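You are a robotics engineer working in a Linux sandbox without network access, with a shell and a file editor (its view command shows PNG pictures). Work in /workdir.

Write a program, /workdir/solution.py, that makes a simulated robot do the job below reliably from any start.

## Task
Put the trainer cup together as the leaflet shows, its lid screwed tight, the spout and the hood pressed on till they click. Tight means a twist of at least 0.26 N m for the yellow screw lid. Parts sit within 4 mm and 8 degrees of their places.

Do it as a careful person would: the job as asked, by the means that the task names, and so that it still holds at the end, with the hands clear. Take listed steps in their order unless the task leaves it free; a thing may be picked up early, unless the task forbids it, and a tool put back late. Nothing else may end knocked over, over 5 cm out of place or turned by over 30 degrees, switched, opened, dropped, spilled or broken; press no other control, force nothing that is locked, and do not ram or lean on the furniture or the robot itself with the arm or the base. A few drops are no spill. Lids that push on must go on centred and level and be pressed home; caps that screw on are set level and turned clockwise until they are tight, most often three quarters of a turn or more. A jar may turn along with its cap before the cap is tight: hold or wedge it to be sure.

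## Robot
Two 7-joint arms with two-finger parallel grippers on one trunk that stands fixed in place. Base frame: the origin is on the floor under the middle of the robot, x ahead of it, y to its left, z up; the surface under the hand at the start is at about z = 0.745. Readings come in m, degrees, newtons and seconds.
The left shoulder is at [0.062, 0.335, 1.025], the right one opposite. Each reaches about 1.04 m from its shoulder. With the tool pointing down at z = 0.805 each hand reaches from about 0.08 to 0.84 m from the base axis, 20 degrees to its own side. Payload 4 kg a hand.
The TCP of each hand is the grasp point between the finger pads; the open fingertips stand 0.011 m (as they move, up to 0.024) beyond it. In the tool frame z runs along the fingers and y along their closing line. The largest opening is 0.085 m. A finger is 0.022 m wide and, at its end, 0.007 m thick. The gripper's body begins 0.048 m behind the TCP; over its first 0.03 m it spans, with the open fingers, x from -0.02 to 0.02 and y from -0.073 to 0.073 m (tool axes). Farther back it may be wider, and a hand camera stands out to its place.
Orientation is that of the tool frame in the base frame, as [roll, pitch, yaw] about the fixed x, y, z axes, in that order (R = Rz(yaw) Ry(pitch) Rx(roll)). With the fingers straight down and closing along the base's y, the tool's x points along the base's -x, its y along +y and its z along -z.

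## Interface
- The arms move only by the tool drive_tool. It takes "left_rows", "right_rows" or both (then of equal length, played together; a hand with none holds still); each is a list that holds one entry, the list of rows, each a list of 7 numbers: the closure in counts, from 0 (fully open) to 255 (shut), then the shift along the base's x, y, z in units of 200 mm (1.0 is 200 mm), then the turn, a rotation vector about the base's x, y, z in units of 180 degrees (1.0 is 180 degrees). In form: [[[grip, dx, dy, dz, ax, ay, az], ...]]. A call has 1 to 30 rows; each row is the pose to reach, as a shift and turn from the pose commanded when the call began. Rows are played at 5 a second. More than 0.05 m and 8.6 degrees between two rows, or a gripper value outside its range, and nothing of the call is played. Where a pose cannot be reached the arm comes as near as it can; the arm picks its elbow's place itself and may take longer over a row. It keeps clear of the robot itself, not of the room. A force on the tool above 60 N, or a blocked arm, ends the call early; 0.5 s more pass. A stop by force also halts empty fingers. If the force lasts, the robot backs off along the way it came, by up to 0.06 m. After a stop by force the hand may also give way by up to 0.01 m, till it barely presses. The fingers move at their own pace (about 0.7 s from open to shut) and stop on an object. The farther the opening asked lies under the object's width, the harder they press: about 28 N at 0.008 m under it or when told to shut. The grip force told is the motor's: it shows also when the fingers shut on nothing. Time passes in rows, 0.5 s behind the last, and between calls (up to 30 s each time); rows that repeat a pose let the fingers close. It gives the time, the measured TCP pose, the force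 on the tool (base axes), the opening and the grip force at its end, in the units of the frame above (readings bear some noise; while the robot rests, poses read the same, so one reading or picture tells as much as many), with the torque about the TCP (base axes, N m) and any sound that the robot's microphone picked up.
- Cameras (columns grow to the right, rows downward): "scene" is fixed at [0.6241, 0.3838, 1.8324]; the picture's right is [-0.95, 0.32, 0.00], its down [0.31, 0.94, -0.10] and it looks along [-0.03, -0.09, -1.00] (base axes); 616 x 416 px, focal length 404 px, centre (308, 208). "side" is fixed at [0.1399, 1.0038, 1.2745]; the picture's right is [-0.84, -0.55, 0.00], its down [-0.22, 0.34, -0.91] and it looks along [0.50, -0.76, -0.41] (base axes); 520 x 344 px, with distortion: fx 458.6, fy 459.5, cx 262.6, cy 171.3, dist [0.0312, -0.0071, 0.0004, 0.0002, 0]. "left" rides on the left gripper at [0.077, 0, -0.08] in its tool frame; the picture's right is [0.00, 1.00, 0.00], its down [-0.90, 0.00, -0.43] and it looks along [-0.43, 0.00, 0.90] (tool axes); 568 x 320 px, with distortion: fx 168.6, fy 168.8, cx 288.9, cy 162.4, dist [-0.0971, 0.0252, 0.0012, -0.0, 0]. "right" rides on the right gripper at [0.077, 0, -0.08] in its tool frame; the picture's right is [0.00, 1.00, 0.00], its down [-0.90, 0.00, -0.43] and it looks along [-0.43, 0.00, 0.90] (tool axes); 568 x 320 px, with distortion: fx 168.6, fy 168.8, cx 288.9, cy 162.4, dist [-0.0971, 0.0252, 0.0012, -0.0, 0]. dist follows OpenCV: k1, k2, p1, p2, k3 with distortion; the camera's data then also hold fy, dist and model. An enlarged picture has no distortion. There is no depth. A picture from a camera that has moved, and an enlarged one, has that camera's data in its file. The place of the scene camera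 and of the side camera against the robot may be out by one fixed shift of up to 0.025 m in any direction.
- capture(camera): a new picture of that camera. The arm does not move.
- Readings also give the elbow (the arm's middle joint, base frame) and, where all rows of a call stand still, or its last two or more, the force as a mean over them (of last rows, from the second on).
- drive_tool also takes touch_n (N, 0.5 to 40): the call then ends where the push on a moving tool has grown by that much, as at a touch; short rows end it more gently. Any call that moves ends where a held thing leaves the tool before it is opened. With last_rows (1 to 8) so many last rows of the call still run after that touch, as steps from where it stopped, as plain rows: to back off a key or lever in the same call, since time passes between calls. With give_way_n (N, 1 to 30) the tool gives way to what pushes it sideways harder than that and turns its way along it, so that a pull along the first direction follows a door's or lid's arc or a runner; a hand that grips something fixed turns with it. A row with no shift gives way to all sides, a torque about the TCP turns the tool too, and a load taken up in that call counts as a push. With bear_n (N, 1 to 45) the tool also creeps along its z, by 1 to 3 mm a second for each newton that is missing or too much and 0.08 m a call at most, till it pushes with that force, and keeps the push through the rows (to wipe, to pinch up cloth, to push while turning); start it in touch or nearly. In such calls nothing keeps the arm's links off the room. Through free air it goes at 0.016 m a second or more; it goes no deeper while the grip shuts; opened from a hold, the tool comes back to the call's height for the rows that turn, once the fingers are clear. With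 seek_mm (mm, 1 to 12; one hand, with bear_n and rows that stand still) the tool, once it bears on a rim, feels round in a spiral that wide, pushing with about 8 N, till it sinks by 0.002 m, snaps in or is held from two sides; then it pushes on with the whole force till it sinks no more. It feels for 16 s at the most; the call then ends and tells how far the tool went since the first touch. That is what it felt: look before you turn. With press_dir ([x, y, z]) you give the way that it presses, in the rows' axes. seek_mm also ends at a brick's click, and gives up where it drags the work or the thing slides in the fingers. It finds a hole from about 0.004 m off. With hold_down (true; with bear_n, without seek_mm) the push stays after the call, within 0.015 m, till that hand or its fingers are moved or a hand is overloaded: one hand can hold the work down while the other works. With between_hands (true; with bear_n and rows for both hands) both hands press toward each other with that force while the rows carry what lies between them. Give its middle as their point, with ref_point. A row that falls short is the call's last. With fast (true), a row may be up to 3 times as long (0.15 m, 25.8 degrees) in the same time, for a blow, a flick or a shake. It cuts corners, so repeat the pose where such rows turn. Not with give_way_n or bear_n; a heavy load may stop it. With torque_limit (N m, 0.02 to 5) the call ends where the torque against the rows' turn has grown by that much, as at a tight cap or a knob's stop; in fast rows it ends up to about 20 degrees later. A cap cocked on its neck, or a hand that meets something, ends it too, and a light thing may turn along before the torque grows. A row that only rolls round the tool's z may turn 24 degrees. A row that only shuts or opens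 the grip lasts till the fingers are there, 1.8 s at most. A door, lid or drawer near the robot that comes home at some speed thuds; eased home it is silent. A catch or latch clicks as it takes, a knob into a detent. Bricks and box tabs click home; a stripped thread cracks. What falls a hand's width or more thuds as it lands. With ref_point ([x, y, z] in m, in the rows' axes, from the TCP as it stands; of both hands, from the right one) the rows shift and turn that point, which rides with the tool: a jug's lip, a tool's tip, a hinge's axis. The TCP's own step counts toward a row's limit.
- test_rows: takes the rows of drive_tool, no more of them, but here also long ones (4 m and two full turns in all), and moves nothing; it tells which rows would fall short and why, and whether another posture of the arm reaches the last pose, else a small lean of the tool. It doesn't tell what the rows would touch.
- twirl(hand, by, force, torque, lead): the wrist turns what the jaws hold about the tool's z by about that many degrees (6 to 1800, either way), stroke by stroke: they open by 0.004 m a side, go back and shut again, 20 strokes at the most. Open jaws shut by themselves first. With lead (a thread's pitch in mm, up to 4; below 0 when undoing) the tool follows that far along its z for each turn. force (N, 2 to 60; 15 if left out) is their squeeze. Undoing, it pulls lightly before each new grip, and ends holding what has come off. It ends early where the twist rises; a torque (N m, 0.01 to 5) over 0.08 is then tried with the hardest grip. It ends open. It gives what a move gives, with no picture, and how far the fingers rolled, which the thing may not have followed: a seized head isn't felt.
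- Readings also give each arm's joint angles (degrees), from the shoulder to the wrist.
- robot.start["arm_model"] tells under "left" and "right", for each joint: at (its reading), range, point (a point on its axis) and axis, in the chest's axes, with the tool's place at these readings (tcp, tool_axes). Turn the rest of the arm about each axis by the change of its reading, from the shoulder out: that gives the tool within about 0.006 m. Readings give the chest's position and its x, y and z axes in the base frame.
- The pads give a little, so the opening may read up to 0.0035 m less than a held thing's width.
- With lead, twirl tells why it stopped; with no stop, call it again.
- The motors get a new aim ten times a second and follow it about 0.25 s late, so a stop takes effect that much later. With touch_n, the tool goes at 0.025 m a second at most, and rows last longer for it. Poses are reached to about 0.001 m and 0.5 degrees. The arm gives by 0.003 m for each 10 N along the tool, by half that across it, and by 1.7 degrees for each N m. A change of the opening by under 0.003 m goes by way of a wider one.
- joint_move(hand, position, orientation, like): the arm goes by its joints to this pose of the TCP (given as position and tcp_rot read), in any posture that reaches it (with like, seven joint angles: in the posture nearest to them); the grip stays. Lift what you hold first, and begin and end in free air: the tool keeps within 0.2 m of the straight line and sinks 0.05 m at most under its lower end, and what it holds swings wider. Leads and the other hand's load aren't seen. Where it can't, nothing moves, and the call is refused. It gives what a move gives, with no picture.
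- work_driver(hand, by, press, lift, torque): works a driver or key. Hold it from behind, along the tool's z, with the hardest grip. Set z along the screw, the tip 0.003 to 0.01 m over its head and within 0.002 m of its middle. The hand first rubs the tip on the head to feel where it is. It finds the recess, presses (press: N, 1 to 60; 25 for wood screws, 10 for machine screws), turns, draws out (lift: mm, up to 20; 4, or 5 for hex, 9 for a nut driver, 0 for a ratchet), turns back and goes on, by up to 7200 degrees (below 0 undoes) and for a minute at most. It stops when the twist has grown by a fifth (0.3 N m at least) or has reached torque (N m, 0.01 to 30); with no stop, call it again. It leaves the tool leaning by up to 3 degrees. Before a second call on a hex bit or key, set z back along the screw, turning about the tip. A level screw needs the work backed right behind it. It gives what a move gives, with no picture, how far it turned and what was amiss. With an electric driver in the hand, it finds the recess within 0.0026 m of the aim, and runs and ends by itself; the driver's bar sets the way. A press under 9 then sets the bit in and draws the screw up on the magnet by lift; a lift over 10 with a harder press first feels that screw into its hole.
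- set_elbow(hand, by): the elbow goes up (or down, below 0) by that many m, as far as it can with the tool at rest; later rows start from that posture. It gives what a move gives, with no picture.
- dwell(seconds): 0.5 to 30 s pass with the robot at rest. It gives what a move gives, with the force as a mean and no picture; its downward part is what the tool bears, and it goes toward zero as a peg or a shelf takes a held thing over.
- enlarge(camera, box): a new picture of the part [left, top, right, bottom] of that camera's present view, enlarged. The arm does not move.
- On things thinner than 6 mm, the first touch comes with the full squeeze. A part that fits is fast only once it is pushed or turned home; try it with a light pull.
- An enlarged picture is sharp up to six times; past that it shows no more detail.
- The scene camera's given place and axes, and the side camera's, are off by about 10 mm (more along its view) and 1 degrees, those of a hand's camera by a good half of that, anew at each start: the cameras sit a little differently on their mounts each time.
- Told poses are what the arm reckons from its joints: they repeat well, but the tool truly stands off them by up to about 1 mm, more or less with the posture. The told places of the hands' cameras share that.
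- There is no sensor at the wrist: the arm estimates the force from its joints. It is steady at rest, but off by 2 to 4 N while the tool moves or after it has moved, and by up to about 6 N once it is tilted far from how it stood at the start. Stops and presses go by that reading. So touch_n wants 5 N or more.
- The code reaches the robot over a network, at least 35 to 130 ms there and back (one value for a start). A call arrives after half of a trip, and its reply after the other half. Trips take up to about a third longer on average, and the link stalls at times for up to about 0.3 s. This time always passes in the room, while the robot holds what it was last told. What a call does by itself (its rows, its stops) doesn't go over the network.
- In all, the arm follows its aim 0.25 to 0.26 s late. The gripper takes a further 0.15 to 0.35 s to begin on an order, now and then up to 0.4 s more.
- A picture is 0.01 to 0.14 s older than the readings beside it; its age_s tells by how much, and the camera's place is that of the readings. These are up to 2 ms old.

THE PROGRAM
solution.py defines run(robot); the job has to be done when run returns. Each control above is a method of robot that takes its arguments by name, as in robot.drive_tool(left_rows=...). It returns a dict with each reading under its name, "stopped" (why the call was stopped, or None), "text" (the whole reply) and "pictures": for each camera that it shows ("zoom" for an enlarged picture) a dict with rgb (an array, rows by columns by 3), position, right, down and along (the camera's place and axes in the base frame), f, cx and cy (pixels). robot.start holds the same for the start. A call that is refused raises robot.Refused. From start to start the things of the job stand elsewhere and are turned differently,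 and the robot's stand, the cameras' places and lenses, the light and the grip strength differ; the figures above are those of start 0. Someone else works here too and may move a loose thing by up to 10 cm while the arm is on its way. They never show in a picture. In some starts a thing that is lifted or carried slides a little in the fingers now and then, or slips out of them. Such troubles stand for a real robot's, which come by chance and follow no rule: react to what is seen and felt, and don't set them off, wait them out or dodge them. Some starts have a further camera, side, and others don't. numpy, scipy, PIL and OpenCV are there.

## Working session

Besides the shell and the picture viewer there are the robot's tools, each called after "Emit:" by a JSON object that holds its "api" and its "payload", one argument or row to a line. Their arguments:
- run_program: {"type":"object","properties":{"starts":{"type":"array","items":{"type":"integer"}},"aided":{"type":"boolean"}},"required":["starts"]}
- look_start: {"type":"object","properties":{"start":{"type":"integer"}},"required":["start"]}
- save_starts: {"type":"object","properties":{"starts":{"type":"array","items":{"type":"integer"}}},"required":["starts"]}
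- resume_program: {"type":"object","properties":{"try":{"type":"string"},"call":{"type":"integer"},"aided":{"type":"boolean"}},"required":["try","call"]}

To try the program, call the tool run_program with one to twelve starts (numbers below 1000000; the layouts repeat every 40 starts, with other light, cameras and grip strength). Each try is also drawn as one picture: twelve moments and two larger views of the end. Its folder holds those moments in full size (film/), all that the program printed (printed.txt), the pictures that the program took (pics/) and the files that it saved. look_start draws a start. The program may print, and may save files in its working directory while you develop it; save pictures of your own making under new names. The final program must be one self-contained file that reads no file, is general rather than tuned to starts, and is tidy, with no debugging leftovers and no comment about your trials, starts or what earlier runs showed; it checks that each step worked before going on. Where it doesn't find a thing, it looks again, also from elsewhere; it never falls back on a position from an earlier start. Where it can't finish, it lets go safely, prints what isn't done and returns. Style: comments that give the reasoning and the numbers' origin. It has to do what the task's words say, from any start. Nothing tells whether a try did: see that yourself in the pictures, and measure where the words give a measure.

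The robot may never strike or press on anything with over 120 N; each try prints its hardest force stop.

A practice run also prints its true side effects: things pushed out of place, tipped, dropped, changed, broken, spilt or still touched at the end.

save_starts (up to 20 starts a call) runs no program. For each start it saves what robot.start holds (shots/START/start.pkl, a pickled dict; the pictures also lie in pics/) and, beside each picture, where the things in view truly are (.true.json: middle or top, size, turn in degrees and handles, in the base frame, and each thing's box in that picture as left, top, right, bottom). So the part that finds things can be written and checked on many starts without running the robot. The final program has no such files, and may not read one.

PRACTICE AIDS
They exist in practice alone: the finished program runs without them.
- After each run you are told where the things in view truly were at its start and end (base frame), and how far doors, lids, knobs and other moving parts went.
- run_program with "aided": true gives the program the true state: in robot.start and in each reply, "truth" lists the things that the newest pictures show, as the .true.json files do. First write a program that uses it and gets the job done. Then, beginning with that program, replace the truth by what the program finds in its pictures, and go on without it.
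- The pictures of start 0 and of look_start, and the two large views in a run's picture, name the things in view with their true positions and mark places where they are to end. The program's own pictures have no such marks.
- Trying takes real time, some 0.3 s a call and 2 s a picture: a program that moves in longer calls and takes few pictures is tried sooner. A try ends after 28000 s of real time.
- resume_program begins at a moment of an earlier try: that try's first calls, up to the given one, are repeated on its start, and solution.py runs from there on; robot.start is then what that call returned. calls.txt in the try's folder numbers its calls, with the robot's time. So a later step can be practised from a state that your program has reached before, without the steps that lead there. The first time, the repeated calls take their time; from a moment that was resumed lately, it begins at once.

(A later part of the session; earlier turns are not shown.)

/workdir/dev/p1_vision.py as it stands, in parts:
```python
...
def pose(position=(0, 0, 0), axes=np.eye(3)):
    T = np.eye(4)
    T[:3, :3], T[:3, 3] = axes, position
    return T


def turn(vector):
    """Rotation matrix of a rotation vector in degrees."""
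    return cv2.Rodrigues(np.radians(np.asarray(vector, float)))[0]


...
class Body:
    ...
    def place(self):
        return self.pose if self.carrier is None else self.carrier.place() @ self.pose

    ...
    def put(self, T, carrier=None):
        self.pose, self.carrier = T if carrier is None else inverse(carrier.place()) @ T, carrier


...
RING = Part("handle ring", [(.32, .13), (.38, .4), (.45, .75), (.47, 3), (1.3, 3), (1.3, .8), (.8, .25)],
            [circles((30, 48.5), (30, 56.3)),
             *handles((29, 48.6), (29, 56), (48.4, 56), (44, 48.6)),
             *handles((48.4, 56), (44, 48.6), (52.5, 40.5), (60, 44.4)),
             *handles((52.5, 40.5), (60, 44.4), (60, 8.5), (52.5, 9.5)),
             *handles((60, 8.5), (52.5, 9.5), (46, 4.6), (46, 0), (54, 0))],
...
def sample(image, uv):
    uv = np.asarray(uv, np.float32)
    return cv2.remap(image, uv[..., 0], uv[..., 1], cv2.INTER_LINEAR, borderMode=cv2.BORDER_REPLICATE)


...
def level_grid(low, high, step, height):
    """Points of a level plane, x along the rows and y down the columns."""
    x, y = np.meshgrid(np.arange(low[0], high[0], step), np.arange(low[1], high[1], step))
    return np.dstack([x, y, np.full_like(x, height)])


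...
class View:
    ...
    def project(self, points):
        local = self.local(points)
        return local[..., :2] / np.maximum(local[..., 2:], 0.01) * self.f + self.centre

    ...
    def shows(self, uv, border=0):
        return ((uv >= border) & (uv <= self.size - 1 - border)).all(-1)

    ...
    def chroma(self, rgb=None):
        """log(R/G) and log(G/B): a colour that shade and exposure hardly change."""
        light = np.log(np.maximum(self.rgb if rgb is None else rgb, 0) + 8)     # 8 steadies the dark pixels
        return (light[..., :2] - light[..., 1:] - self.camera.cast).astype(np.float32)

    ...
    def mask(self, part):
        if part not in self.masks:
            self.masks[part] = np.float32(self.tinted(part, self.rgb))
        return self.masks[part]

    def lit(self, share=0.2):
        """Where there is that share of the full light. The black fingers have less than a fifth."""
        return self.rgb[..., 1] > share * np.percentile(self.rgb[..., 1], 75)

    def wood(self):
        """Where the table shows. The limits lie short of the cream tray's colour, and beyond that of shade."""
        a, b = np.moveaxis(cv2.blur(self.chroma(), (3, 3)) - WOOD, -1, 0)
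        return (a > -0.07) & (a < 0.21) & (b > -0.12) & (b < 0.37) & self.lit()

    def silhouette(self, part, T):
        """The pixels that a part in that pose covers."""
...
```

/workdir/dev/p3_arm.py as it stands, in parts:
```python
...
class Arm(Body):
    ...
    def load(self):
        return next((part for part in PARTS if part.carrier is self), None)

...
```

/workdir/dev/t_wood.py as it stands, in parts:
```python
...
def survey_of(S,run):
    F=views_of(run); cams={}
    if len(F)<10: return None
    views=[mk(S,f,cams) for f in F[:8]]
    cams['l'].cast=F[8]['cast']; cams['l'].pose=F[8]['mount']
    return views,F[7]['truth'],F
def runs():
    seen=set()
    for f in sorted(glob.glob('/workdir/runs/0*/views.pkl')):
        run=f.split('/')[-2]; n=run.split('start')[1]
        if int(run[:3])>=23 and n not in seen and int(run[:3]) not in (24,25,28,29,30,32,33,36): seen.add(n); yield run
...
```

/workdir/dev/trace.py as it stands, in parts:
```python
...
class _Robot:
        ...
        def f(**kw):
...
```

Emit:
{"api": "run_program", "payload": {
  "starts": [163,164,165,166,167,168,169,170,171,172,173,174],
  "aided": false
}}

```text
start 163: the program ran to its end; ended at 513 s after 296 calls; force stops 0; side effects: none; picture: runs/046_start163/film.png
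truly, at the start (base frame, m): blue trainer cup middle [0.512, 0.221, 0.799], turned -103.0 degrees; orange handle ring middle [0.463, 0.344, 0.773], turned 134.0 degrees; green fruit basket middle [0.554, 0.499, 0.78], turned 91.0 degrees; white inner straw middle [0.603, 0.401, 0.813], turned 102.0 degrees; pink seal ring middle [0.649, -0.113, 0.751], turned -162.0 degrees; yellow screw lid middle [0.546, -0.126, 0.767], turned 97.0 degrees; teal spout middle [0.415, 0.088, 0.763], turned 142.0 degrees; purple hood middle [0.626, 0.078, 0.772], turned -122.0 degrees; white tray middle [0.561, 0.015, 0.751], turned -78.0 degrees; cream tray middle [0.55, 0.436, 0.764], turned -78.0 degrees; trainer cup leaflet middle [0.794, 0.23, 0.878], turned -90.0 degrees
truly, at the end (base frame, m): blue trainer cup middle [0.278, 0.213, 0.799], turned -6.0 degrees; orange handle ring middle [0.278, 0.212, 0.809], turned 175.0 degrees; green fruit basket middle [0.279, 0.214, 0.83], turned 67.0 degrees; white inner straw middle [0.279, 0.215, 0.817], turned 88.0 degrees; pink seal ring middle [0.279, 0.214, 0.862], turned 67.0 degrees; yellow screw lid middle [0.278, 0.213, 0.862], turned -57.0 degrees; teal spout middle [0.278, 0.213, 0.89], turned 177.0 degrees; purple hood middle [0.278, 0.213, 0.895], turned -98.0 degrees; cream tray middle [0.55, 0.436, 0.764], turned -78.0 degrees; trainer cup leaflet middle [0.794, 0.23, 0.878], turned -90.0 degrees
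The trainer cup is together.
real 1064 cpu 28

start 164: the program ran to its end; ended at 451 s after 282 calls; force stops 0; side effects: none; picture: runs/046_start164/film.png
truly, at the start (base frame, m): blue trainer cup middle [0.653, 0.221, 0.799], turned -86.0 degrees; orange handle ring middle [0.59, 0.349, 0.773], turned 115.0 degrees; green fruit basket middle [0.596, 0.545, 0.78], turned -116.0 degrees; white inner straw middle [0.742, 0.446, 0.813], turned 100.0 degrees; pink seal ring middle [0.694, 0.301, 0.751], turned -46.0 degrees; yellow screw lid middle [0.686, -0.078, 0.767], turned -29.0 degrees; teal spout middle [0.783, 0.146, 0.767], turned 171.0 degrees; purple hood middle [0.567, 0.169, 0.768], turned 140.0 degrees
truly, at the end (base frame, m): blue trainer cup middle [0.429, 0.209, 0.799], turned -8.0 degrees; orange handle ring middle [0.429, 0.21, 0.809], turned 173.0 degrees; green fruit basket middle [0.429, 0.209, 0.83], turned -146.0 degrees; white inner straw middle [0.429, 0.21, 0.817], turned 82.0 degrees; pink seal ring middle [0.43, 0.209, 0.862], turned -54.0 degrees; yellow screw lid middle [0.429, 0.209, 0.862], turned 163.0 degrees; teal spout middle [0.429, 0.209, 0.89], turned -174.0 degrees; purple hood middle [0.429, 0.209, 0.895], turned 159.0 degrees; cream tray middle [0.69, 0.483, 0.764], turned -80.0 degrees
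The trainer cup is together.
real 1004 cpu 27

start 165: the program ran to its end; ended at 513 s after 315 calls; force stops 0; side effects: none; picture: runs/046_start165/film.png
truly, at the start (base frame, m): blue trainer cup middle [0.563, 0.352, 0.799], turned -139.0 degrees; orange handle ring middle [0.438, 0.329, 0.773], turned -23.0 degrees; green fruit basket middle [0.597, 0.697, 0.78], turned 118.0 degrees; white inner straw middle [0.563, 0.583, 0.813], turned 84.0 degrees; pink seal ring middle [0.415, 0.215, 0.751], turned 131.0 degrees; yellow screw lid middle [0.591, 0.024, 0.767], turned 56.0 degrees; teal spout middle [0.552, 0.224, 0.767], turned 71.0 degrees; purple hood middle [0.705, 0.107, 0.768], turned 69.0 degrees; cream tray middle [0.523, 0.633, 0.764], turned -96.0 degrees; trainer cup leaflet middle [0.797, 0.372, 0.878], turned -91.0 degrees; white tray middle [0.561, 0.165, 0.751], turned -90.0 degrees
truly, at the end (base frame, m): blue trainer cup middle [0.273, 0.244, 0.799], turned -8.0 degrees; orange handle ring middle [0.273, 0.245, 0.809], turned -7.0 degrees; green fruit basket middle [0.272, 0.243, 0.83], turned 67.0 degrees; white inner straw middle [0.272, 0.243, 0.817], turned 48.0 degrees; pink seal ring middle [0.272, 0.243, 0.862], turned 136.0 degrees; yellow screw lid middle [0.273, 0.244, 0.862], turned -116.0 degrees; teal spout middle [0.273, 0.244, 0.89], turned 67.0 degrees; purple hood middle [0.273, 0.244, 0.895], turned 124.0 degrees; trainer cup leaflet middle [0.797, 0.373, 0.878], turned -91.0 degrees; cream tray middle [0.523, 0.633, 0.764], turned -96.0 degrees; white tray middle [0.561, 0.165, 0.751], turned -90.0 degrees
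The trainer cup is together.
real 1142 cpu 30

start 166: the program ran to its end; ended at 436 s after 263 calls; force stops 0; side effects: none; picture: runs/046_start166/film.png
truly, at the start (base frame, m): blue trainer cup middle [0.667, 0.35, 0.799], turned 70.0 degrees; orange handle ring middle [0.566, 0.546, 0.777], turned 107.0 degrees; green fruit basket middle [0.749, 0.682, 0.777], turned 72.0 degrees; white inner straw middle [0.685, 0.493, 0.813], turned 90.0 degrees; pink seal ring middle [0.747, 0.302, 0.751], turned 90.0 degrees; yellow screw lid middle [0.55, 0.359, 0.767], turned -6.0 degrees; teal spout middle [0.636, -0.024, 0.763], turned -104.0 degrees; purple hood middle [0.512, 0.157, 0.768], turned -104.0 degrees; cream tray middle [0.64, 0.538, 0.764], turned -90.0 degrees; white tray middle [0.661, 0.115, 0.751], turned -90.0 degrees
truly, at the end (base frame, m): blue trainer cup middle [0.377, 0.211, 0.799], turned 1.0 degrees; orange handle ring middle [0.377, 0.21, 0.809], turned 2.0 degrees; green fruit basket middle [0.377, 0.211, 0.83], turned 51.0 degrees; white inner straw middle [0.377, 0.211, 0.817], turned 71.0 degrees; pink seal ring middle [0.378, 0.21, 0.862], turned 60.0 degrees; yellow screw lid middle [0.377, 0.211, 0.862], turned 158.0 degrees; teal spout middle [0.377, 0.211, 0.89], turned -70.0 degrees; purple hood middle [0.377, 0.211, 0.895], turned -82.0 degrees; cream tray middle [0.64, 0.538, 0.764], turned -90.0 degrees; white tray middle [0.661, 0.115, 0.751], turned -90.0 degrees
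The trainer cup is together.
real 946 cpu 27

start 167: the program ran to its end; ended at 452 s after 282 calls; force stops 0; side effects: none; picture: runs/046_start167/film.png
truly, at the start (base frame, m): blue trainer cup middle [0.708, 0.278, 0.799], turned 135.0 degrees; orange handle ring middle [0.509, 0.479, 0.773], turned 74.0 degrees; green fruit basket middle [0.613, 0.44, 0.78], turned 145.0 degrees; white inner straw middle [0.686, 0.396, 0.813], turned 85.0 degrees; pink seal ring middle [0.604, -0.103, 0.754], turned 66.0 degrees; yellow screw lid middle [0.609, 0.162, 0.767], turned 177.0 degrees; teal spout middle [0.605, 0.064, 0.767], turned -107.0 degrees; purple hood middle [0.71, 0.165, 0.768], turned 82.0 degrees; cream tray middle [0.646, 0.445, 0.764], turned -95.0 degrees
truly, at the end (base frame, m): blue trainer cup middle [0.39, 0.209, 0.799], turned -12.0 degrees; orange handle ring middle [0.39, 0.209, 0.809], turned -13.0 degrees; green fruit basket middle [0.39, 0.209, 0.83], turned 121.0 degrees; white inner straw middle [0.389, 0.21, 0.817], turned 65.0 degrees; pink seal ring middle [0.39, 0.209, 0.862], turned 49.0 degrees; yellow screw lid middle [0.39, 0.209, 0.862], turned -11.0 degrees; teal spout middle [0.39, 0.209, 0.89], turned -79.0 degrees; purple hood middle [0.39, 0.209, 0.895], turned 97.0 degrees; cream tray middle [0.646, 0.445, 0.764], turned -95.0 degrees
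The trainer cup is together.
real 1014 cpu 27

start 168: the program ran to its end; ended at 457 s after 287 calls; force stops 0; side effects: none; picture: runs/046_start168/film.png
truly, at the start (base frame, m): blue trainer cup middle [0.716, 0.364, 0.799], turned -122.0 degrees; orange handle ring middle [0.507, 0.442, 0.775], turned -158.0 degrees; green fruit basket middle [0.645, 0.664, 0.777], turned -91.0 degrees; white inner straw middle [0.69, 0.488, 0.813], turned 84.0 degrees; pink seal ring middle [0.712, 0.151, 0.755], turned 163.0 degrees; yellow screw lid middle [0.497, 0.291, 0.767], turned 6.0 degrees; teal spout middle [0.691, 0.273, 0.763], turned 133.0 degrees; purple hood middle [0.759, -0.029, 0.768], turned 55.0 degrees; white tray middle [0.657, 0.126, 0.751], turned -93.0 degrees
truly, at the end (base frame, m): blue trainer cup middle [0.389, 0.185, 0.799], turned -15.0 degrees; orange handle ring middle [0.389, 0.185, 0.809], turned 165.0 degrees; green fruit basket middle [0.388, 0.185, 0.83], turned -137.0 degrees; white inner straw middle [0.388, 0.184, 0.817], turned 52.0 degrees; pink seal ring middle [0.388, 0.185, 0.862], turned 152.0 degrees; yellow screw lid middle [0.389, 0.185, 0.862], turned 165.0 degrees; teal spout middle [0.389, 0.185, 0.89], turned 138.0 degrees; purple hood middle [0.389, 0.185, 0.895], turned 82.0 degrees; cream tray middle [0.649, 0.538, 0.764], turned -96.0 degrees; white tray middle [0.657, 0.126, 0.751], turned -93.0 degrees
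The trainer cup is together.
real 1080 cpu 28

start 169: the program ran to its end; ended at 439 s after 264 calls; force stops 0; side effects: none; picture: runs/046_start169/film.png
truly, at the start (base frame, m): blue trainer cup middle [0.708, 0.204, 0.799], turned -70.0 degrees; orange handle ring middle [0.635, 0.315, 0.773], turned -167.0 degrees; green fruit basket middle [0.603, 0.41, 0.78], turned -92.0 degrees; white inner straw middle [0.706, 0.4, 0.813], turned 90.0 degrees; pink seal ring middle [0.596, 0.178, 0.751], turned 77.0 degrees; yellow screw lid middle [0.631, -0.005, 0.771], turned -129.0 degrees; teal spout middle [0.518, 0.045, 0.763], turned -159.0 degrees; purple hood middle [0.651, -0.113, 0.768], turned -122.0 degrees; cream tray middle [0.661, 0.445, 0.764], turned -90.0 degrees; white tray middle [0.661, 0.015, 0.751], turned -90.0 degrees
truly, at the end (base frame, m): blue trainer cup middle [0.391, 0.21, 0.799], turned -2.0 degrees; orange handle ring middle [0.391, 0.21, 0.809], turned 178.0 degrees; green fruit basket middle [0.391, 0.21, 0.83], turned -102.0 degrees; white inner straw middle [0.392, 0.21, 0.817], turned 83.0 degrees; pink seal ring middle [0.391, 0.21, 0.862], turned 92.0 degrees; yellow screw lid middle [0.391, 0.21, 0.862], turned 70.0 degrees; teal spout middle [0.391, 0.21, 0.89], turned -125.0 degrees; purple hood middle [0.391, 0.21, 0.895], turned -85.0 degrees; cream tray middle [0.661, 0.445, 0.764], turned -90.0 degrees
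The trainer cup is together.
real 987 cpu 28

start 170: the program ran to its end; ended at 1040 s after 523 calls; force stops 0; side effects: none; picture: runs/046_start170/film.png
truly, at the start (base frame, m): blue trainer cup middle [0.501, 0.292, 0.799], turned 86.0 degrees; orange handle ring middle [0.616, 0.632, 0.775], turned 87.0 degrees; green fruit basket middle [0.531, 0.417, 0.777], turned -65.0 degrees; white inner straw middle [0.645, 0.529, 0.813], turned 100.0 degrees; pink seal ring middle [0.482, 0.156, 0.754], turned -101.0 degrees; yellow screw lid middle [0.685, -0.025, 0.767], turned -67.0 degrees; teal spout middle [0.587, 0.283, 0.763], turned -103.0 degrees; purple hood middle [0.685, 0.304, 0.768], turned -110.0 degrees; white tray middle [0.611, 0.115, 0.751], turned -90.0 degrees; cream tray middle [0.593, 0.566, 0.764], turned -80.0 degrees
truly, at the end (base frame, m): blue trainer cup middle [0.333, 0.211, 0.799], turned -11.0 degrees; orange handle ring middle [0.333, 0.212, 0.809], turned -11.0 degrees; green fruit basket middle [0.333, 0.211, 0.83], turned -86.0 degrees; white inner straw middle [0.333, 0.211, 0.817], turned -8.0 degrees; pink seal ring middle [0.333, 0.211, 0.862], turned -21.0 degrees; yellow screw lid middle [0.333, 0.211, 0.862], turned 124.0 degrees; teal spout middle [0.333, 0.211, 0.89], turned -103.0 degrees; purple hood middle [0.333, 0.211, 0.895], turned -106.0 degrees; cream tray middle [0.593, 0.566, 0.764], turned -80.0 degrees; trainer cup leaflet middle [0.842, 0.307, 0.878], turned -89.0 degrees; white tray middle [0.611, 0.115, 0.751], turned -90.0 degrees
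While putting on the straw: the left hand was stopped in row 21 (left hand): the held thing left the tool; the commanded pose is now the measured one.
While putting on the straw: the left arm was stopped (left hand): the held thing left the tool; the commanded pose is now the measured one.
While putting on the straw: the left arm was stopped (left hand): the held thing left the tool; the commanded pose is now the measured one.
The trainer cup is together.
real 1647 cpu 153

start 171: the program ran to its end; ended at 493 s after 305 calls; force stops 0; side effects: none; picture: runs/046_start171/film.png
truly, at the start (base frame, m): blue trainer cup middle [0.67, 0.336, 0.799], turned -121.0 degrees; orange handle ring middle [0.508, 0.639, 0.775], turned 21.0 degrees; green fruit basket middle [0.66, 0.586, 0.78], turned 81.0 degrees; white inner straw middle [0.642, 0.532, 0.813], turned 87.0 degrees; pink seal ring middle [0.599, 0.242, 0.751], turned 34.0 degrees; yellow screw lid middle [0.509, 0.289, 0.767], turned 57.0 degrees; teal spout middle [0.459, 0.052, 0.763], turned 178.0 degrees; purple hood middle [0.644, -0.017, 0.768], turned 114.0 degrees; white tray middle [0.611, 0.115, 0.751], turned -90.0 degrees
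truly, at the end (base frame, m): blue trainer cup middle [0.334, 0.209, 0.799], turned -12.0 degrees; orange handle ring middle [0.333, 0.21, 0.809], turned -12.0 degrees; green fruit basket middle [0.334, 0.21, 0.83], turned 42.0 degrees; white inner straw middle [0.333, 0.211, 0.817], turned 57.0 degrees; pink seal ring middle [0.334, 0.21, 0.862], turned 110.0 degrees; yellow screw lid middle [0.334, 0.209, 0.862], turned -140.0 degrees; teal spout middle [0.334, 0.209, 0.89], turned -148.0 degrees; purple hood middle [0.334, 0.209, 0.895], turned 145.0 degrees; cream tray middle [0.599, 0.578, 0.764], turned -93.0 degrees; trainer cup leaflet middle [0.846, 0.3, 0.878], turned -91.0 degrees; white tray middle [0.611, 0.115, 0.751], turned -90.0 degrees
The trainer cup is together.
real 1100 cpu 27

start 172: the program ran to its end; ended at 585 s after 333 calls; force stops 0; side effects: none; picture: runs/046_start172/film.png
truly, at the start (base frame, m): blue trainer cup middle [0.723, 0.432, 0.799], turned -135.0 degrees; orange handle ring middle [0.615, 0.513, 0.775], turned -75.0 degrees; green fruit basket middle [0.63, 0.65, 0.78], turned 30.0 degrees; white inner straw middle [0.716, 0.547, 0.813], turned 91.0 degrees; pink seal ring middle [0.694, 0.104, 0.755], turned -168.0 degrees; yellow screw lid middle [0.559, 0.327, 0.767], turned 120.0 degrees; teal spout middle [0.627, 0.111, 0.767], turned -148.0 degrees; purple hood middle [0.72, 0.314, 0.768], turned -153.0 degrees; cream tray middle [0.671, 0.592, 0.764], turned -89.0 degrees; white tray middle [0.661, 0.165, 0.751], turned -90.0 degrees
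truly, at the end (base frame, m): blue trainer cup middle [0.389, 0.211, 0.799], turned 3.0 degrees; orange handle ring middle [0.388, 0.211, 0.809], turned 3.0 degrees; green fruit basket middle [0.388, 0.211, 0.83], turned 145.0 degrees; white inner straw middle [0.387, 0.21, 0.817], turned 70.0 degrees; pink seal ring middle [0.388, 0.21, 0.862], turned -99.0 degrees; yellow screw lid middle [0.389, 0.211, 0.862], turned -71.0 degrees; teal spout middle [0.389, 0.211, 0.89], turned -126.0 degrees; purple hood middle [0.389, 0.211, 0.895], turned -150.0 degrees; cream tray middle [0.671, 0.591, 0.764], turned -89.0 degrees; white tray middle [0.661, 0.165, 0.751], turned -90.0 degrees
The trainer cup is together.
real 1176 cpu 40

start 173: the program ran to its end; ended at 358 s after 209 calls; force stops 0; side effects: none; picture: runs/046_start173/film.png
truly, at the start (base frame, m): blue trainer cup middle [0.558, 0.266, 0.799], turned -128.0 degrees; orange handle ring middle [0.471, 0.488, 0.775], turned 15.0 degrees; green fruit basket middle [0.452, 0.236, 0.777], turned -5.0 degrees; white inner straw middle [0.604, 0.434, 0.813], turned 99.0 degrees; pink seal ring middle [0.426, -0.061, 0.754], turned -35.0 degrees; yellow screw lid middle [0.505, -0.018, 0.771], turned 90.0 degrees; teal spout middle [0.645, 0.227, 0.763], turned -112.0 degrees; purple hood middle [0.536, -0.126, 0.768], turned 167.0 degrees; cream tray middle [0.553, 0.471, 0.764], turned -81.0 degrees; white tray middle [0.555, 0.027, 0.751], turned -90.0 degrees; trainer cup leaflet middle [0.792, 0.231, 0.878], turned -90.0 degrees
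truly, at the end (base frame, m): blue trainer cup middle [0.376, 0.363, 0.799], turned -141.0 degrees; orange handle ring middle [0.471, 0.488, 0.775], turned 15.0 degrees; green fruit basket middle [0.452, 0.236, 0.777], turned -5.0 degrees; white inner straw middle [0.604, 0.434, 0.813], turned 99.0 degrees; pink seal ring middle [0.426, -0.061, 0.754], turned -35.0 degrees; yellow screw lid middle [0.505, -0.018, 0.771], turned 90.0 degrees; teal spout middle [0.645, 0.227, 0.763], turned -112.0 degrees; purple hood middle [0.536, -0.126, 0.768], turned 167.0 degrees; cream tray middle [0.553, 0.471, 0.764], turned -81.0 degrees; trainer cup leaflet middle [0.792, 0.231, 0.878], turned -90.0 degrees
While finding the parts: the handle ring is nowhere to be seen.
While standing the cup: there is no free place for the cup.
While standing the cup: there is no free place for the cup.
While standing the cup: there is no free place for the cup.
While standing the cup: there is no free place for the cup.
While standing the cup: there is no free place for the cup.
Not done: standing the cup, putting on the handle ring, putting on the fruit basket, putting on the straw, putting on the seal ring, putting on the screw lid, tightening the lid, putting on the spout, putting on the hood
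real 506 cpu 48

start 174: the program ran to its end; ended at 444 s after 272 calls; force stops 0; side effects: none; picture: runs/046_start174/film.png
truly, at the start (base frame, m): blue trainer cup middle [0.698, 0.317, 0.799], turned 83.0 degrees; orange handle ring middle [0.598, 0.385, 0.775], turned -74.0 degrees; green fruit basket middle [0.682, 0.532, 0.78], turned 171.0 degrees; white inner straw middle [0.704, 0.473, 0.813], turned 104.0 degrees; pink seal ring middle [0.697, 0.199, 0.751], turned -88.0 degrees; yellow screw lid middle [0.63, 0.057, 0.771], turned 5.0 degrees; teal spout middle [0.643, -0.058, 0.763], turned -78.0 degrees; purple hood middle [0.515, 0.122, 0.768], turned -72.0 degrees; cream tray middle [0.65, 0.506, 0.764], turned -76.0 degrees; white tray middle [0.661, 0.065, 0.751], turned -90.0 degrees
truly, at the end (base frame, m): blue trainer cup middle [0.378, 0.211, 0.799], turned -2.0 degrees; orange handle ring middle [0.378, 0.211, 0.809], turned -1.0 degrees; green fruit basket middle [0.379, 0.212, 0.83], turned -168.0 degrees; white inner straw middle [0.379, 0.211, 0.817], turned 91.0 degrees; pink seal ring middle [0.378, 0.212, 0.862], turned 1.0 degrees; yellow screw lid middle [0.378, 0.211, 0.862], turned -161.0 degrees; teal spout middle [0.378, 0.211, 0.89], turned -44.0 degrees; purple hood middle [0.378, 0.211, 0.895], turned -46.0 degrees; cream tray middle [0.65, 0.506, 0.764], turned -76.0 degrees
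The trainer cup is together.
real 1020 cpu 29
```

```bash
cd /workdir && head -30 runs/046_start173/trace.txt | cut -c1-200; cat > /tmp/q.py <<'EOF'
import sys; sys.path.insert(0,'/workdir/dev')
from t_wood import *
S=load('p1_vision.py','p2_find.py','p3_arm.py','p4_job.py')
views,tr,F=survey_of(S,'046_start173')
print([f['cast'] for f in F[8::12]])
rows=[]
for v in views[::2]:
    im=np.clip(v.rgb,0,255).astype('u1'); m=im.copy(); m[v.wood()]=(0,255,0); m[v.mask(S.RING)>0]=(255,0,0); m2=im.copy(); m2[v.lit(.8)]=(0,0,255)
    rows.append(np.hstack([im,m,m2]))
cv2.imwrite('/tmp/a.png',np.vstack(rows)[...,::-1])
EOF
python3 /tmp/q.py; cat dev/t_cast.py
```

```text
   0.0 #0    > explore
   5.8 #1     . joint r 0  [ 320.2 -350.1 1000. ] o85.1 g0 F [1.6 0.3 0.8] q [ -4  -3   1 119   0  64  35] el [  4. -33. 144.]  
  14.0 #2     . joint l 0  [ 480.  400. 1040.] o85.1 g0 F [-0.9 -0.7 -0.7] q [-8 17  2 88 -1 76  0]   
  16.4 #3     . drive l 9  [ 583.   516.6 1044.2] o85.1 g0 F [-1.4  0.3 -0.2] q [-15  28   7  70  -2  74  -9]   
  19.1 #6     . drive l 10  [ 574.   319.8 1044.6] o85.1 g0 F [-0.6  0.2  0.7] q [-1 23 -3 79  1 70 -2]   
  21.8 #9     . drive l 10  [ 582.4  132.4 1044.3] o85.1 g0 F [-1.   1.9  0.4] q [ 13  30 -12  68   5  74   6]   
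  25.2 #12    . drive l 13  [ 460.   125.5 1044.8] o85.1 g0 F [ 0.  -0.5  0.4] q [  2  20 -28  86   2  73  61]   
  25.2 #14    locate cup 0.89 [560.  264.3 745.3] lean 1  
  25.2 #14    locate handle ring 0.00 [0. 0. 0.] lean 0  
  25.2 #14    locate fruit basket 0.77 [452.5 233.3 745. ] lean 0  
  25.2 #14    locate seal ring 0.62 [426.  -68.7 747.9] lean 11  
  25.2 #14    locate screw lid 0.88 [505.3 -25.8 745. ] lean 0  
  25.2 #14    locate spout 0.94 [648.7 223.3 745. ] lean 0  
  25.2 #14    locate hood 0.93 [ 537.  -133.9  745. ] lean 0  
  25.2 #14    FIT 1 cu0.80 cu0.95 cu0.81 cu0.81 cu0.96 cu0.97 cu0.96 cu0.96 ba0.58 ba0.84 ba0.58 ba0.85 ba0.68 ba0.97 ri0.33 ri0.64 ri0.68 ri0.75 ri0.24 ri0.74 li0.93 li0.70 li0.82 li0.89 li1.00 li1.0
  25.2 #14         cam [ 2.2  8.2 -2.5] [ 5.1 -2.1 -0.6]
  25.2 #14          cup [557.2 264.4 745.3] lean 0.6  
  25.2 #14          fruit basket [451.8 233.5 745.7] lean 0.2  
  25.2 #14          seal ring [424.8 -64.9 747.9] lean 11.7  
  25.2 #14          screw lid [503.7 -21.9 749.9] lean 0.1  
  25.2 #14          spout [645.5 224.4 746. ] lean 0.0  
  25.2 #14          hood [ 534.5 -130.5  745.2] lean 0.1  
  25.2 #14    locate handle ring 0.00 [0. 0. 0.] lean 0  
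  25.2 #14    > search handle ring
  25.2 #14     > park_right
  36.8 #15     . drive l 22  [ 653.6  653.4 1044.5] o85.1 g0 F [-1.1 -0.2 -0.9] q [-25  51  11  28  -7  94 -14]   
  40.4 #18     . drive l 14  [ 420.   434.5 1044.2] o85.1 g0 F [0.2 0.3 0.5] q [  7   9  20  98   6  72 -79]   
  44.5 #21     . drive l 17  [ 654.3  320.  1044.3] o85.1 g0 F [-2.   0.4  0. ] q [ 0 34 -1 60  1 78 -1]   
  48.0 #24     . drive l 14  [ 635.6  -29.6 1044.7] o85.1 g0 F [-1.4  0.5  0.8] q [30 51 -8 27  6 93  6]   
  51.2 #27     . drive l 12  [ 399.9   15.4 1044.8] o85.1 g0 F [-0.3 -0.4  0.2] q [ 20  20 -25  85   2  71  45]   
[array([ 0.02, -0.02]), array([ 0.02, -0.02]), array([ 0.02, -0.02]), array([ 0.01, -0.01]), array([ 0.01, -0.01]), array([ 0.01, -0.01]), array([ 0.01, -0.01])]
"""offline: right camera's colour balance against the parts' colours in its later views"""
import sys; sys.path.insert(0,'/workdir/dev')
from t_bench import *
np.set_printoptions(precision=2,suppress=True,linewidth=200)
def collect():
    S=load('p1_vision.py','p2_find.py'); D={}
    for run in RUNS:
        if int(run[:3]) in (24,25,28,29,30,32,33,36): continue
        F=views_of(run); R=[f for f in F if isright(f)]
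        if len(R)<12: continue
        col={}
        for _,n,part,held,va,vb,on,true,cams in cases(S,[run]):
            if held: continue
            sil=cv2.erode(np.uint8(va.silhouette(part,part.place())),np.ones((9,9)))>0
            ys=np.argwhere(sil)[:,0]
            if not len(ys) or part is S.STRAW: continue
            sil[int(np.percentile(ys,40 if part is not S.BASKET else 15)):]=False
            c=va.chroma()+va.camera.cast
            col.setdefault(part.name,np.median(c[sil],0))
        D[run]=dict(R=R[:3],col=col,cup=R[0]['parts']['cup'],left=F[8]['cast'],S=F[:8])
    pickle.dump(D,open('/tmp/cast.pkl','wb'))
if __name__=='__main__':
    collect(); D=pickle.load(open('/tmp/cast.pkl','rb'))
    for run,d in D.items(): print(run,d['R'][2]['cast'],d['left'],{k[:4]:np.round(v,2).tolist() for k,v in d['col'].items() if k[:4] in('seal','hood','spou')})
```

View /tmp/a.png

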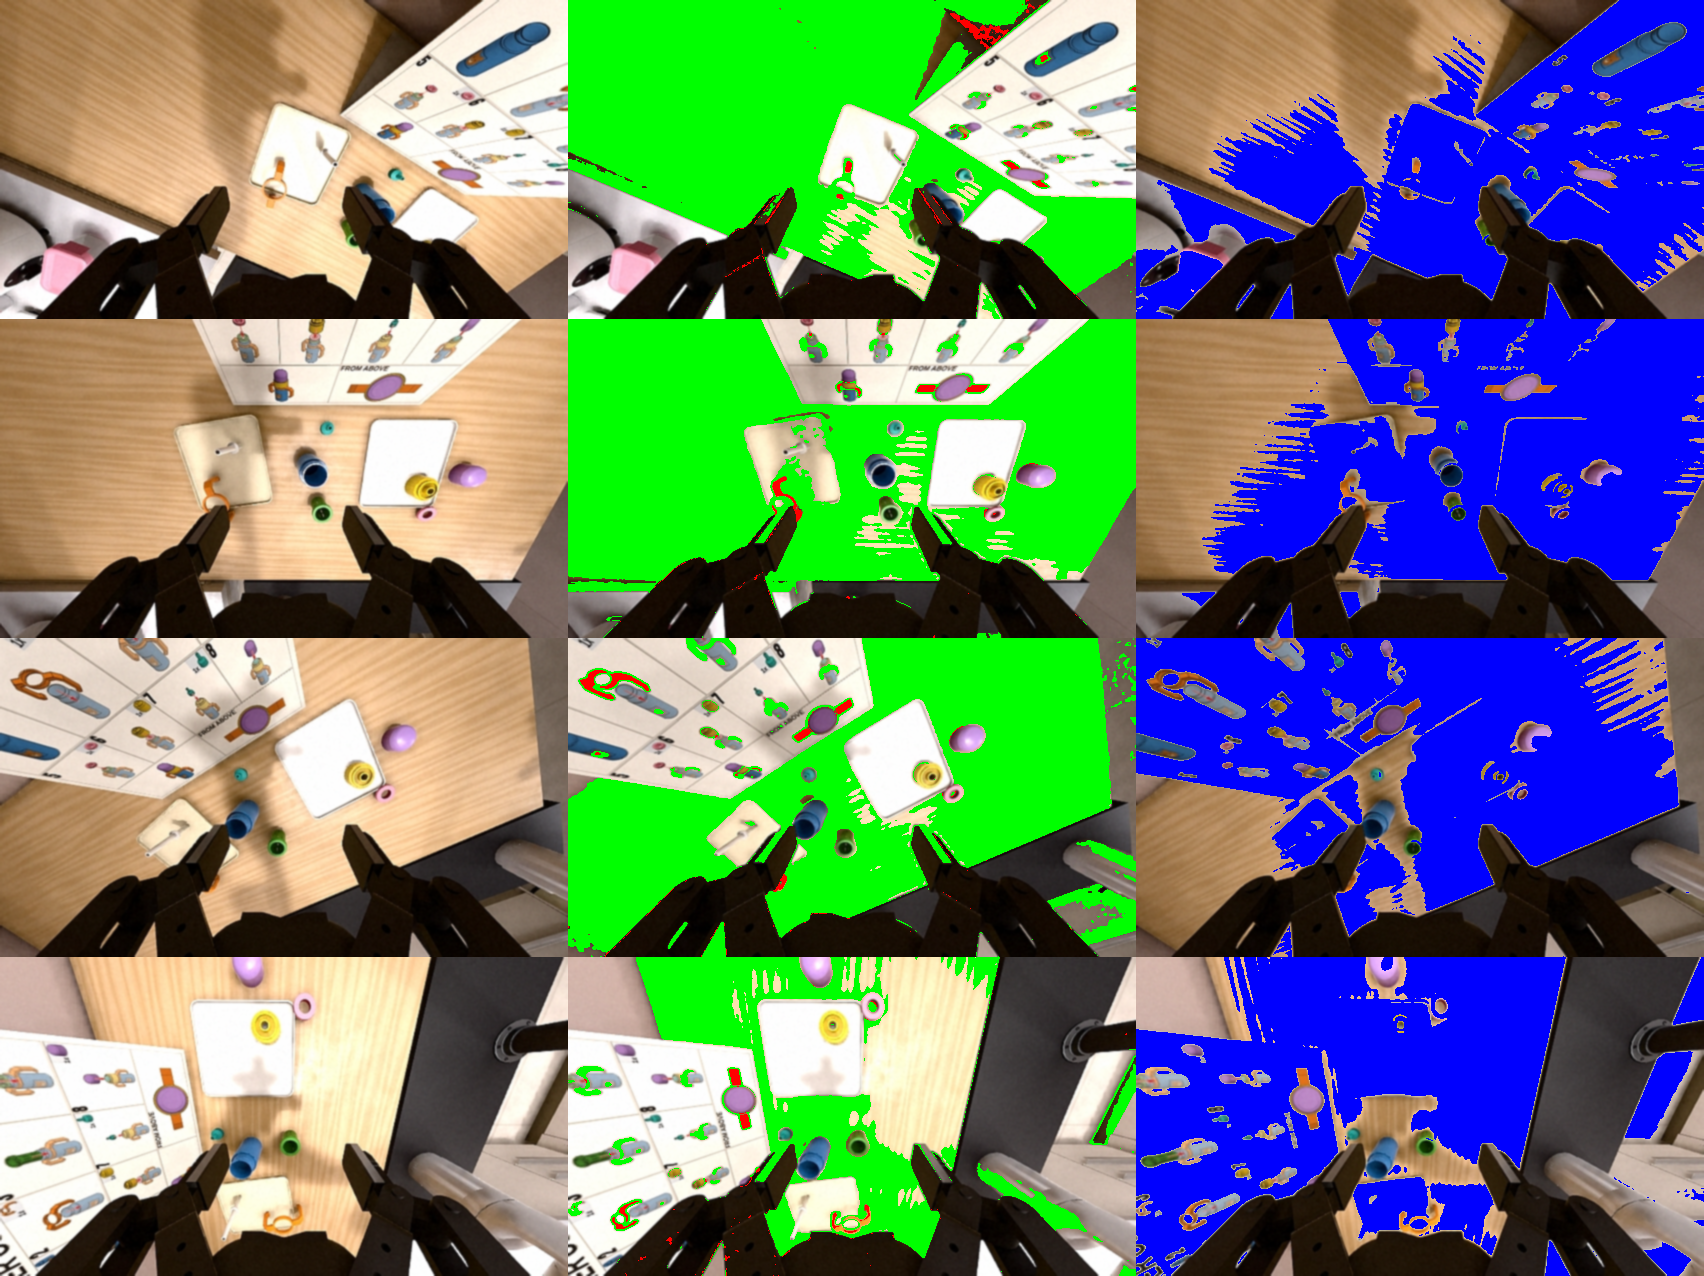

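```bash
cd /workdir && cat > /tmp/q.py <<'EOF'
import sys; sys.path.insert(0,'/workdir/dev')
from t_wood import *
S=load('p1_vision.py','p2_find.py','p3_arm.py','p4_job.py')
out=[]
for run in runs():
    r=survey_of(S,run)
    if not r: continue
    views,tr,F=r
    grid=S.level_grid((.25,0),(.45,.4),.004,.745); c=[]
    for v in views:
        uv=v.project(grid); ok=v.shows(uv); rgb=S.sample(v.rgb,uv)[ok]; c.append(rgb[rgb.max(-1)>70])
    c=np.vstack(c); 
    R=[f for f in F if f['zoom']['position'][2]<.96 and f['zoom']['along'][1]>.6]
    rr=np.mean([(f['zoom']['rgb'][...,0]>=250).mean() for f in R]) if R else 0
    ll=np.mean([(f['zoom']['rgb'][...,0]>=250).mean() for f in F[8:] if not any(f is g for g in R)])
    out.append((np.percentile(c[:,0],75),run,np.percentile(c,75,axis=0).round(),round((c[:,0]>248).mean(),2),round(ll,2),round(rr,2)))
out.sort(key=lambda o:-o[0])
for o in out[:14]+out[len(out)//2:len(out)//2+1]+out[-4:]: print(*o[1:])
print(sorted([(o[-1],o[1]) for o in out])[-6:])
views,tr,F=survey_of(S,'046_start173')
ims=[np.clip(v.rgb,0,255).astype('u1') for v in views[1::2]]+[f['zoom']['rgb'][:320,:568] for f in F[-5:]]
ims=[cv2.resize(i,(568,320)) for i in ims]
cv2.imwrite('/tmp/a.png',np.vstack([np.hstack(ims[i:i+3]) for i in (0,3,6)])[...,::-1])
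EOF
python3 /tmp/q.py; grep -n "locate handle\|FIT\|> explore\|> place_cup" runs/046_start173/trace.txt | cut -c1-150
```

```text
046_start173 [254. 228. 182.] 0.72 0.29 0
023_start83 [254. 216. 174.] 0.51 0.22 0
027_start97 [247. 189. 140.] 0.21 0.06 0.0
031_start104 [238. 201. 170.] 0.09 0.05 0.0
039_start122 [235. 195. 157.] 0.08 0.0 0
031_start106 [234. 205. 173.] 0.01 0.01 0.0
031_start112 [234. 197. 151.] 0.01 0.05 0.23
043_start136 [234. 190. 142.] 0.01 0.01 0.0
039_start127 [234. 189. 145.] 0.01 0.07 0
035_start116 [234. 196. 153.] 0.02 0.03 0.01
026_start87 [231. 192. 151.] 0.0 0.01 0.02
041_start132 [231. 194. 157.] 0.03 0.01 0.01
027_start98 [229. 195. 163.] 0.0 0.03 0.02
027_start91 [229. 188. 145.] 0.01 0.02 0.01
045_start153 [206. 178. 144.] 0.0 0.0 0.0
039_start126 [174. 146. 122.] 0.0 0.0 0
041_start135 [170. 141. 105.] 0.0 0.0 0.0
044_start142 [159. 121.  89.] 0.0 0.0 0.0
037_start121 [158. 154. 132.] 0.0 0.0 0
[(np.float64(0.02), '031_start105'), (np.float64(0.02), '045_start156'), (np.float64(0.03), '046_start164'), (np.float64(0.05), '044_start143'), (np.float64(0.06), '026_start90'), (np.float64(0.23), '031_start112')]
1:   0.0 #0    > explore
9:  25.2 #14    locate handle ring 0.00 [0. 0. 0.] lean 0  
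15:  25.2 #14    FIT 1 cu0.80 cu0.95 cu0.81 cu0.81 cu0.96 cu0.97 cu0.96 cu0.96 ba0.58 ba0.84 ba0.58 ba0.85 ba0.68 ba0.97 ri0.33 ri0.64 ri0.68 ri0.75 r
23:  25.2 #14    locate handle ring 0.00 [0. 0. 0.] lean 0  
31:  51.2 #29     locate handle ring 0.51 [-375.1  836.6  760.2] lean 73  None
37:  70.8 #37      locate handle ring 0.00 [-375.1  836.6  760.2] lean 73  None
38:  70.8 #37     locate handle ring 0.46 [-358.4  889.9  767.3] lean 81  None
44:  83.5 #45      locate handle ring 0.00 [-358.4  889.9  767.3] lean 81  None
49:  97.3 #57     locate handle ring 0.00 [-358.4  889.9  767.3] lean 81  None
50:  97.3 #57     locate handle ring 0.00 [-358.4  889.9  767.3] lean 81  None
59: 107.2 #60   > explore
67: 119.9 #74    locate handle ring 0.00 [0. 0. 0.] lean 0  
73: 119.9 #74    FIT 2 cu0.89 cu0.85 cu0.82 cu0.96 cu0.95 cu1.00 cu0.96 ba0.58 ba0.88 ba0.58 ba0.88 ba0.68 ba0.87 ri0.40 ri0.68 ri0.56 ri0.71 ri0.23 r
81: 119.9 #74    locate handle ring 0.00 [0. 0. 0.] lean 0  
89: 144.0 #89     locate handle ring 0.92 [473.1 488.4 748.5] lean 4  None
95: 162.6 #97      locate handle ring 0.84 [472.4 487.3 750.2] lean 3  None
101: 169.1 #100  > place_cup
110: 175.7 #102    locate handle ring 0.96 [470.2 489.  746.7] lean 1  
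113: 175.7 #103    FIT 3 cu0.77
120: 179.7 #106     FIT 4 cu0.93
135: 187.9 #112  > place_cup
160: 218.8 #125  > place_cup
169: 221.6 #127    locate handle ring 0.96 [472.1 488.4 750.2] lean 3  
171: 221.6 #128    FIT 5 cu0.83
178: 225.5 #131     FIT 6 cu0.00
189: 228.8 #134    locate handle ring 0.97 [471.8 488.2 750.7] lean 3  
198: 231.4 #136    locate handle ring 0.00 [472.4 487.3 750.2] lean 3  
200: 231.4 #137    FIT 7 cu0.35
224: 262.8 #156    locate handle ring 0.00 [472.4 487.3 750.2] lean 3  
226: 262.8 #157    FIT 8 cu0.49
233: 266.8 #160     FIT 9 cu0.69
263: 302.9 #176  > place_cup
272: 305.6 #178    locate handle ring 0.97 [471.8 488.1 750.5] lean 2  
274: 305.6 #179    FIT 10 cu0.83
281: 309.7 #182     FIT 11 cu0.94
310: 343.5 #197  > place_cup
319: 346.3 #199    locate handle ring 0.97 [472.  488.3 750.5] lean 3  
321: 346.3 #200    FIT 12 cu0.70
328: 350.2 #203     FIT 13 cu0.90
```

View /tmp/a.png

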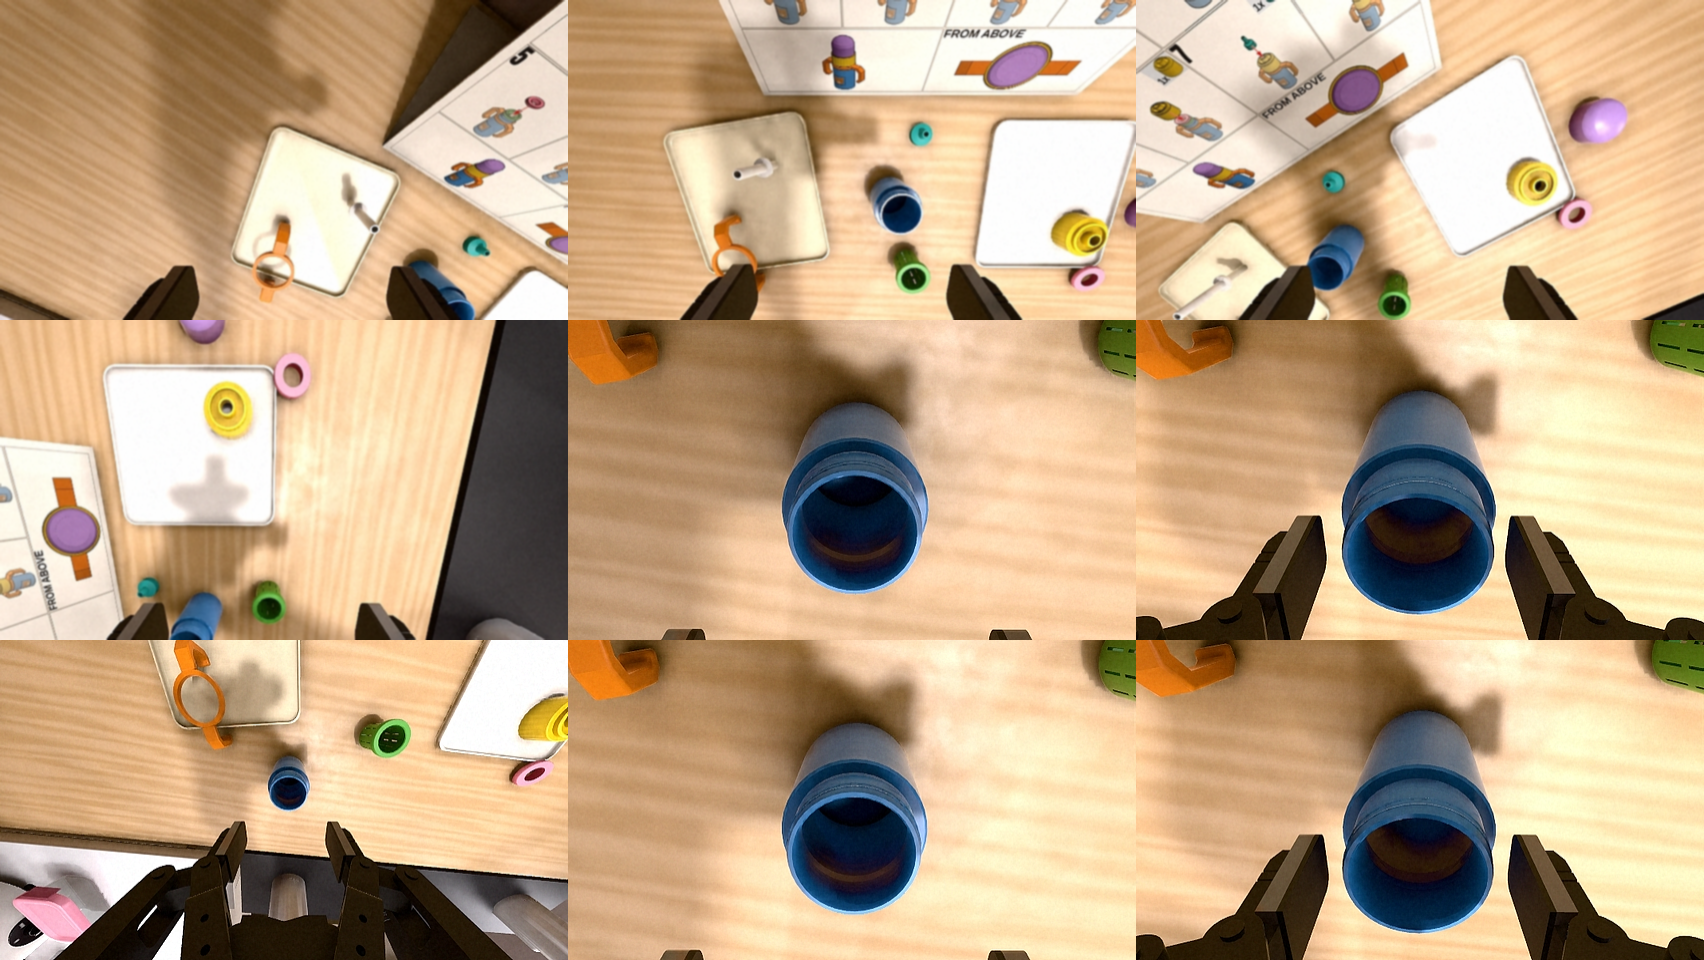

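```bash
cd /workdir && cat > /tmp/q.py <<'EOF'
import sys; sys.path.insert(0,'/workdir/dev')
from t_wood import *
S=load('p1_vision.py','p2_find.py','p3_arm.py','p4_job.py')
def plot(pts,cols,xr,yr,size=420,title=''):
    im=np.full((size,size,3),255,'u1')
    for p,c in zip(pts,cols):
        u=((p[:,0]-xr[0])/(xr[1]-xr[0])*size).astype(int); v=(size-1-(p[:,1]-yr[0])/(yr[1]-yr[0])*size).astype(int)
        ok=(u>=0)&(u<size)&(v>=0)&(v<size)
        for a,b in zip(u[ok],v[ok]): cv2.circle(im,(int(a),int(b)),1,c,-1)
    cv2.putText(im,title,(5,15),0,.5,(0,0,0)); return im
rows=[]
for run,ring in (('046_start173',((.471,.488,.747),15)),('023_start83',None)):
    views,tr,F=survey_of(S,run)
    if ring is None: t=tr['orange handle ring']; ring=(np.array(t['centre'])-(0,0,.028),t['yaw'])
    S.RING.put(S.pose(ring[0],S.turn(S.UP*ring[1])))
    for p in (S.LID,S.SEAL): p.pose=F[8]['parts'][p.name]
    grid=S.level_grid((.25,0),(.40,.4),.004,.745); W=[];Rg=[];L=[];Se=[]
    for v in views:
        uv=v.project(grid); ok=v.shows(uv); rgb=S.sample(v.rgb,uv)[ok]; W.append(rgb[rgb.max(-1)>90][::3])
        for p,o in ((S.RING,Rg),(S.LID,L),(S.SEAL,Se)):
            px=v.rgb[v.silhouette(p,p.place())]; o.append(px[px.max(-1)>90][::1 if p is S.RING else 3])
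    D=[np.vstack(x) for x in (W,L,Se,Rg)]; cols=[(150,110,60),(0,170,0),(255,0,255),(255,80,0)]
    v=views[0]; print(run,v.camera.cast)
    ch=plot([v.chroma(d) for d in D],cols,(-.2,1),(-.3,2),title='a-b')
    poly=lambda P:np.int32([((a+.2)/1.2*420,419-(b+.3)/2.3*420) for a,b in P])
    cv2.polylines(ch,[poly([(.32, .13), (.38, .4), (.45, .75), (.47, 3), (1.3, 3), (1.3, .8), (.8, .25)])],True,(0,0,0))
    rows.append(np.hstack([plot([d[:,[1,0]] for d in D],cols,(60,260),(60,260),title='G-R'),plot([d[:,[2,1]] for d in D],cols,(0,260),(0,260),title='B-G'),ch,
        plot([np.c_[d[:,1],v.chroma(d)[:,1]][d[:,0]>245] for d in D],cols,(120,260),(-.3,2),title='clipped: G(120..260)-b')]))
cv2.imwrite('/tmp/a.png',np.vstack(rows)[...,::-1])
EOF
python3 /tmp/q.py; cat runs/023_start83/printed.txt
```

```text
046_start173 [ 0.02 -0.02]
023_start83 [ 0.04 -0.  ]
standing the cup: the cup is not where it was put
standing the cup: the cup is not where it was put
standing the cup: the cup is not where it was put
standing the cup: the cup is not where it was put
Not done: standing the cup, turning the cup, the handle ring, the fruit basket, the straw, the seal ring, the screw lid, tightening the lid, the spout, the hood
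real 184 cpu 10
```

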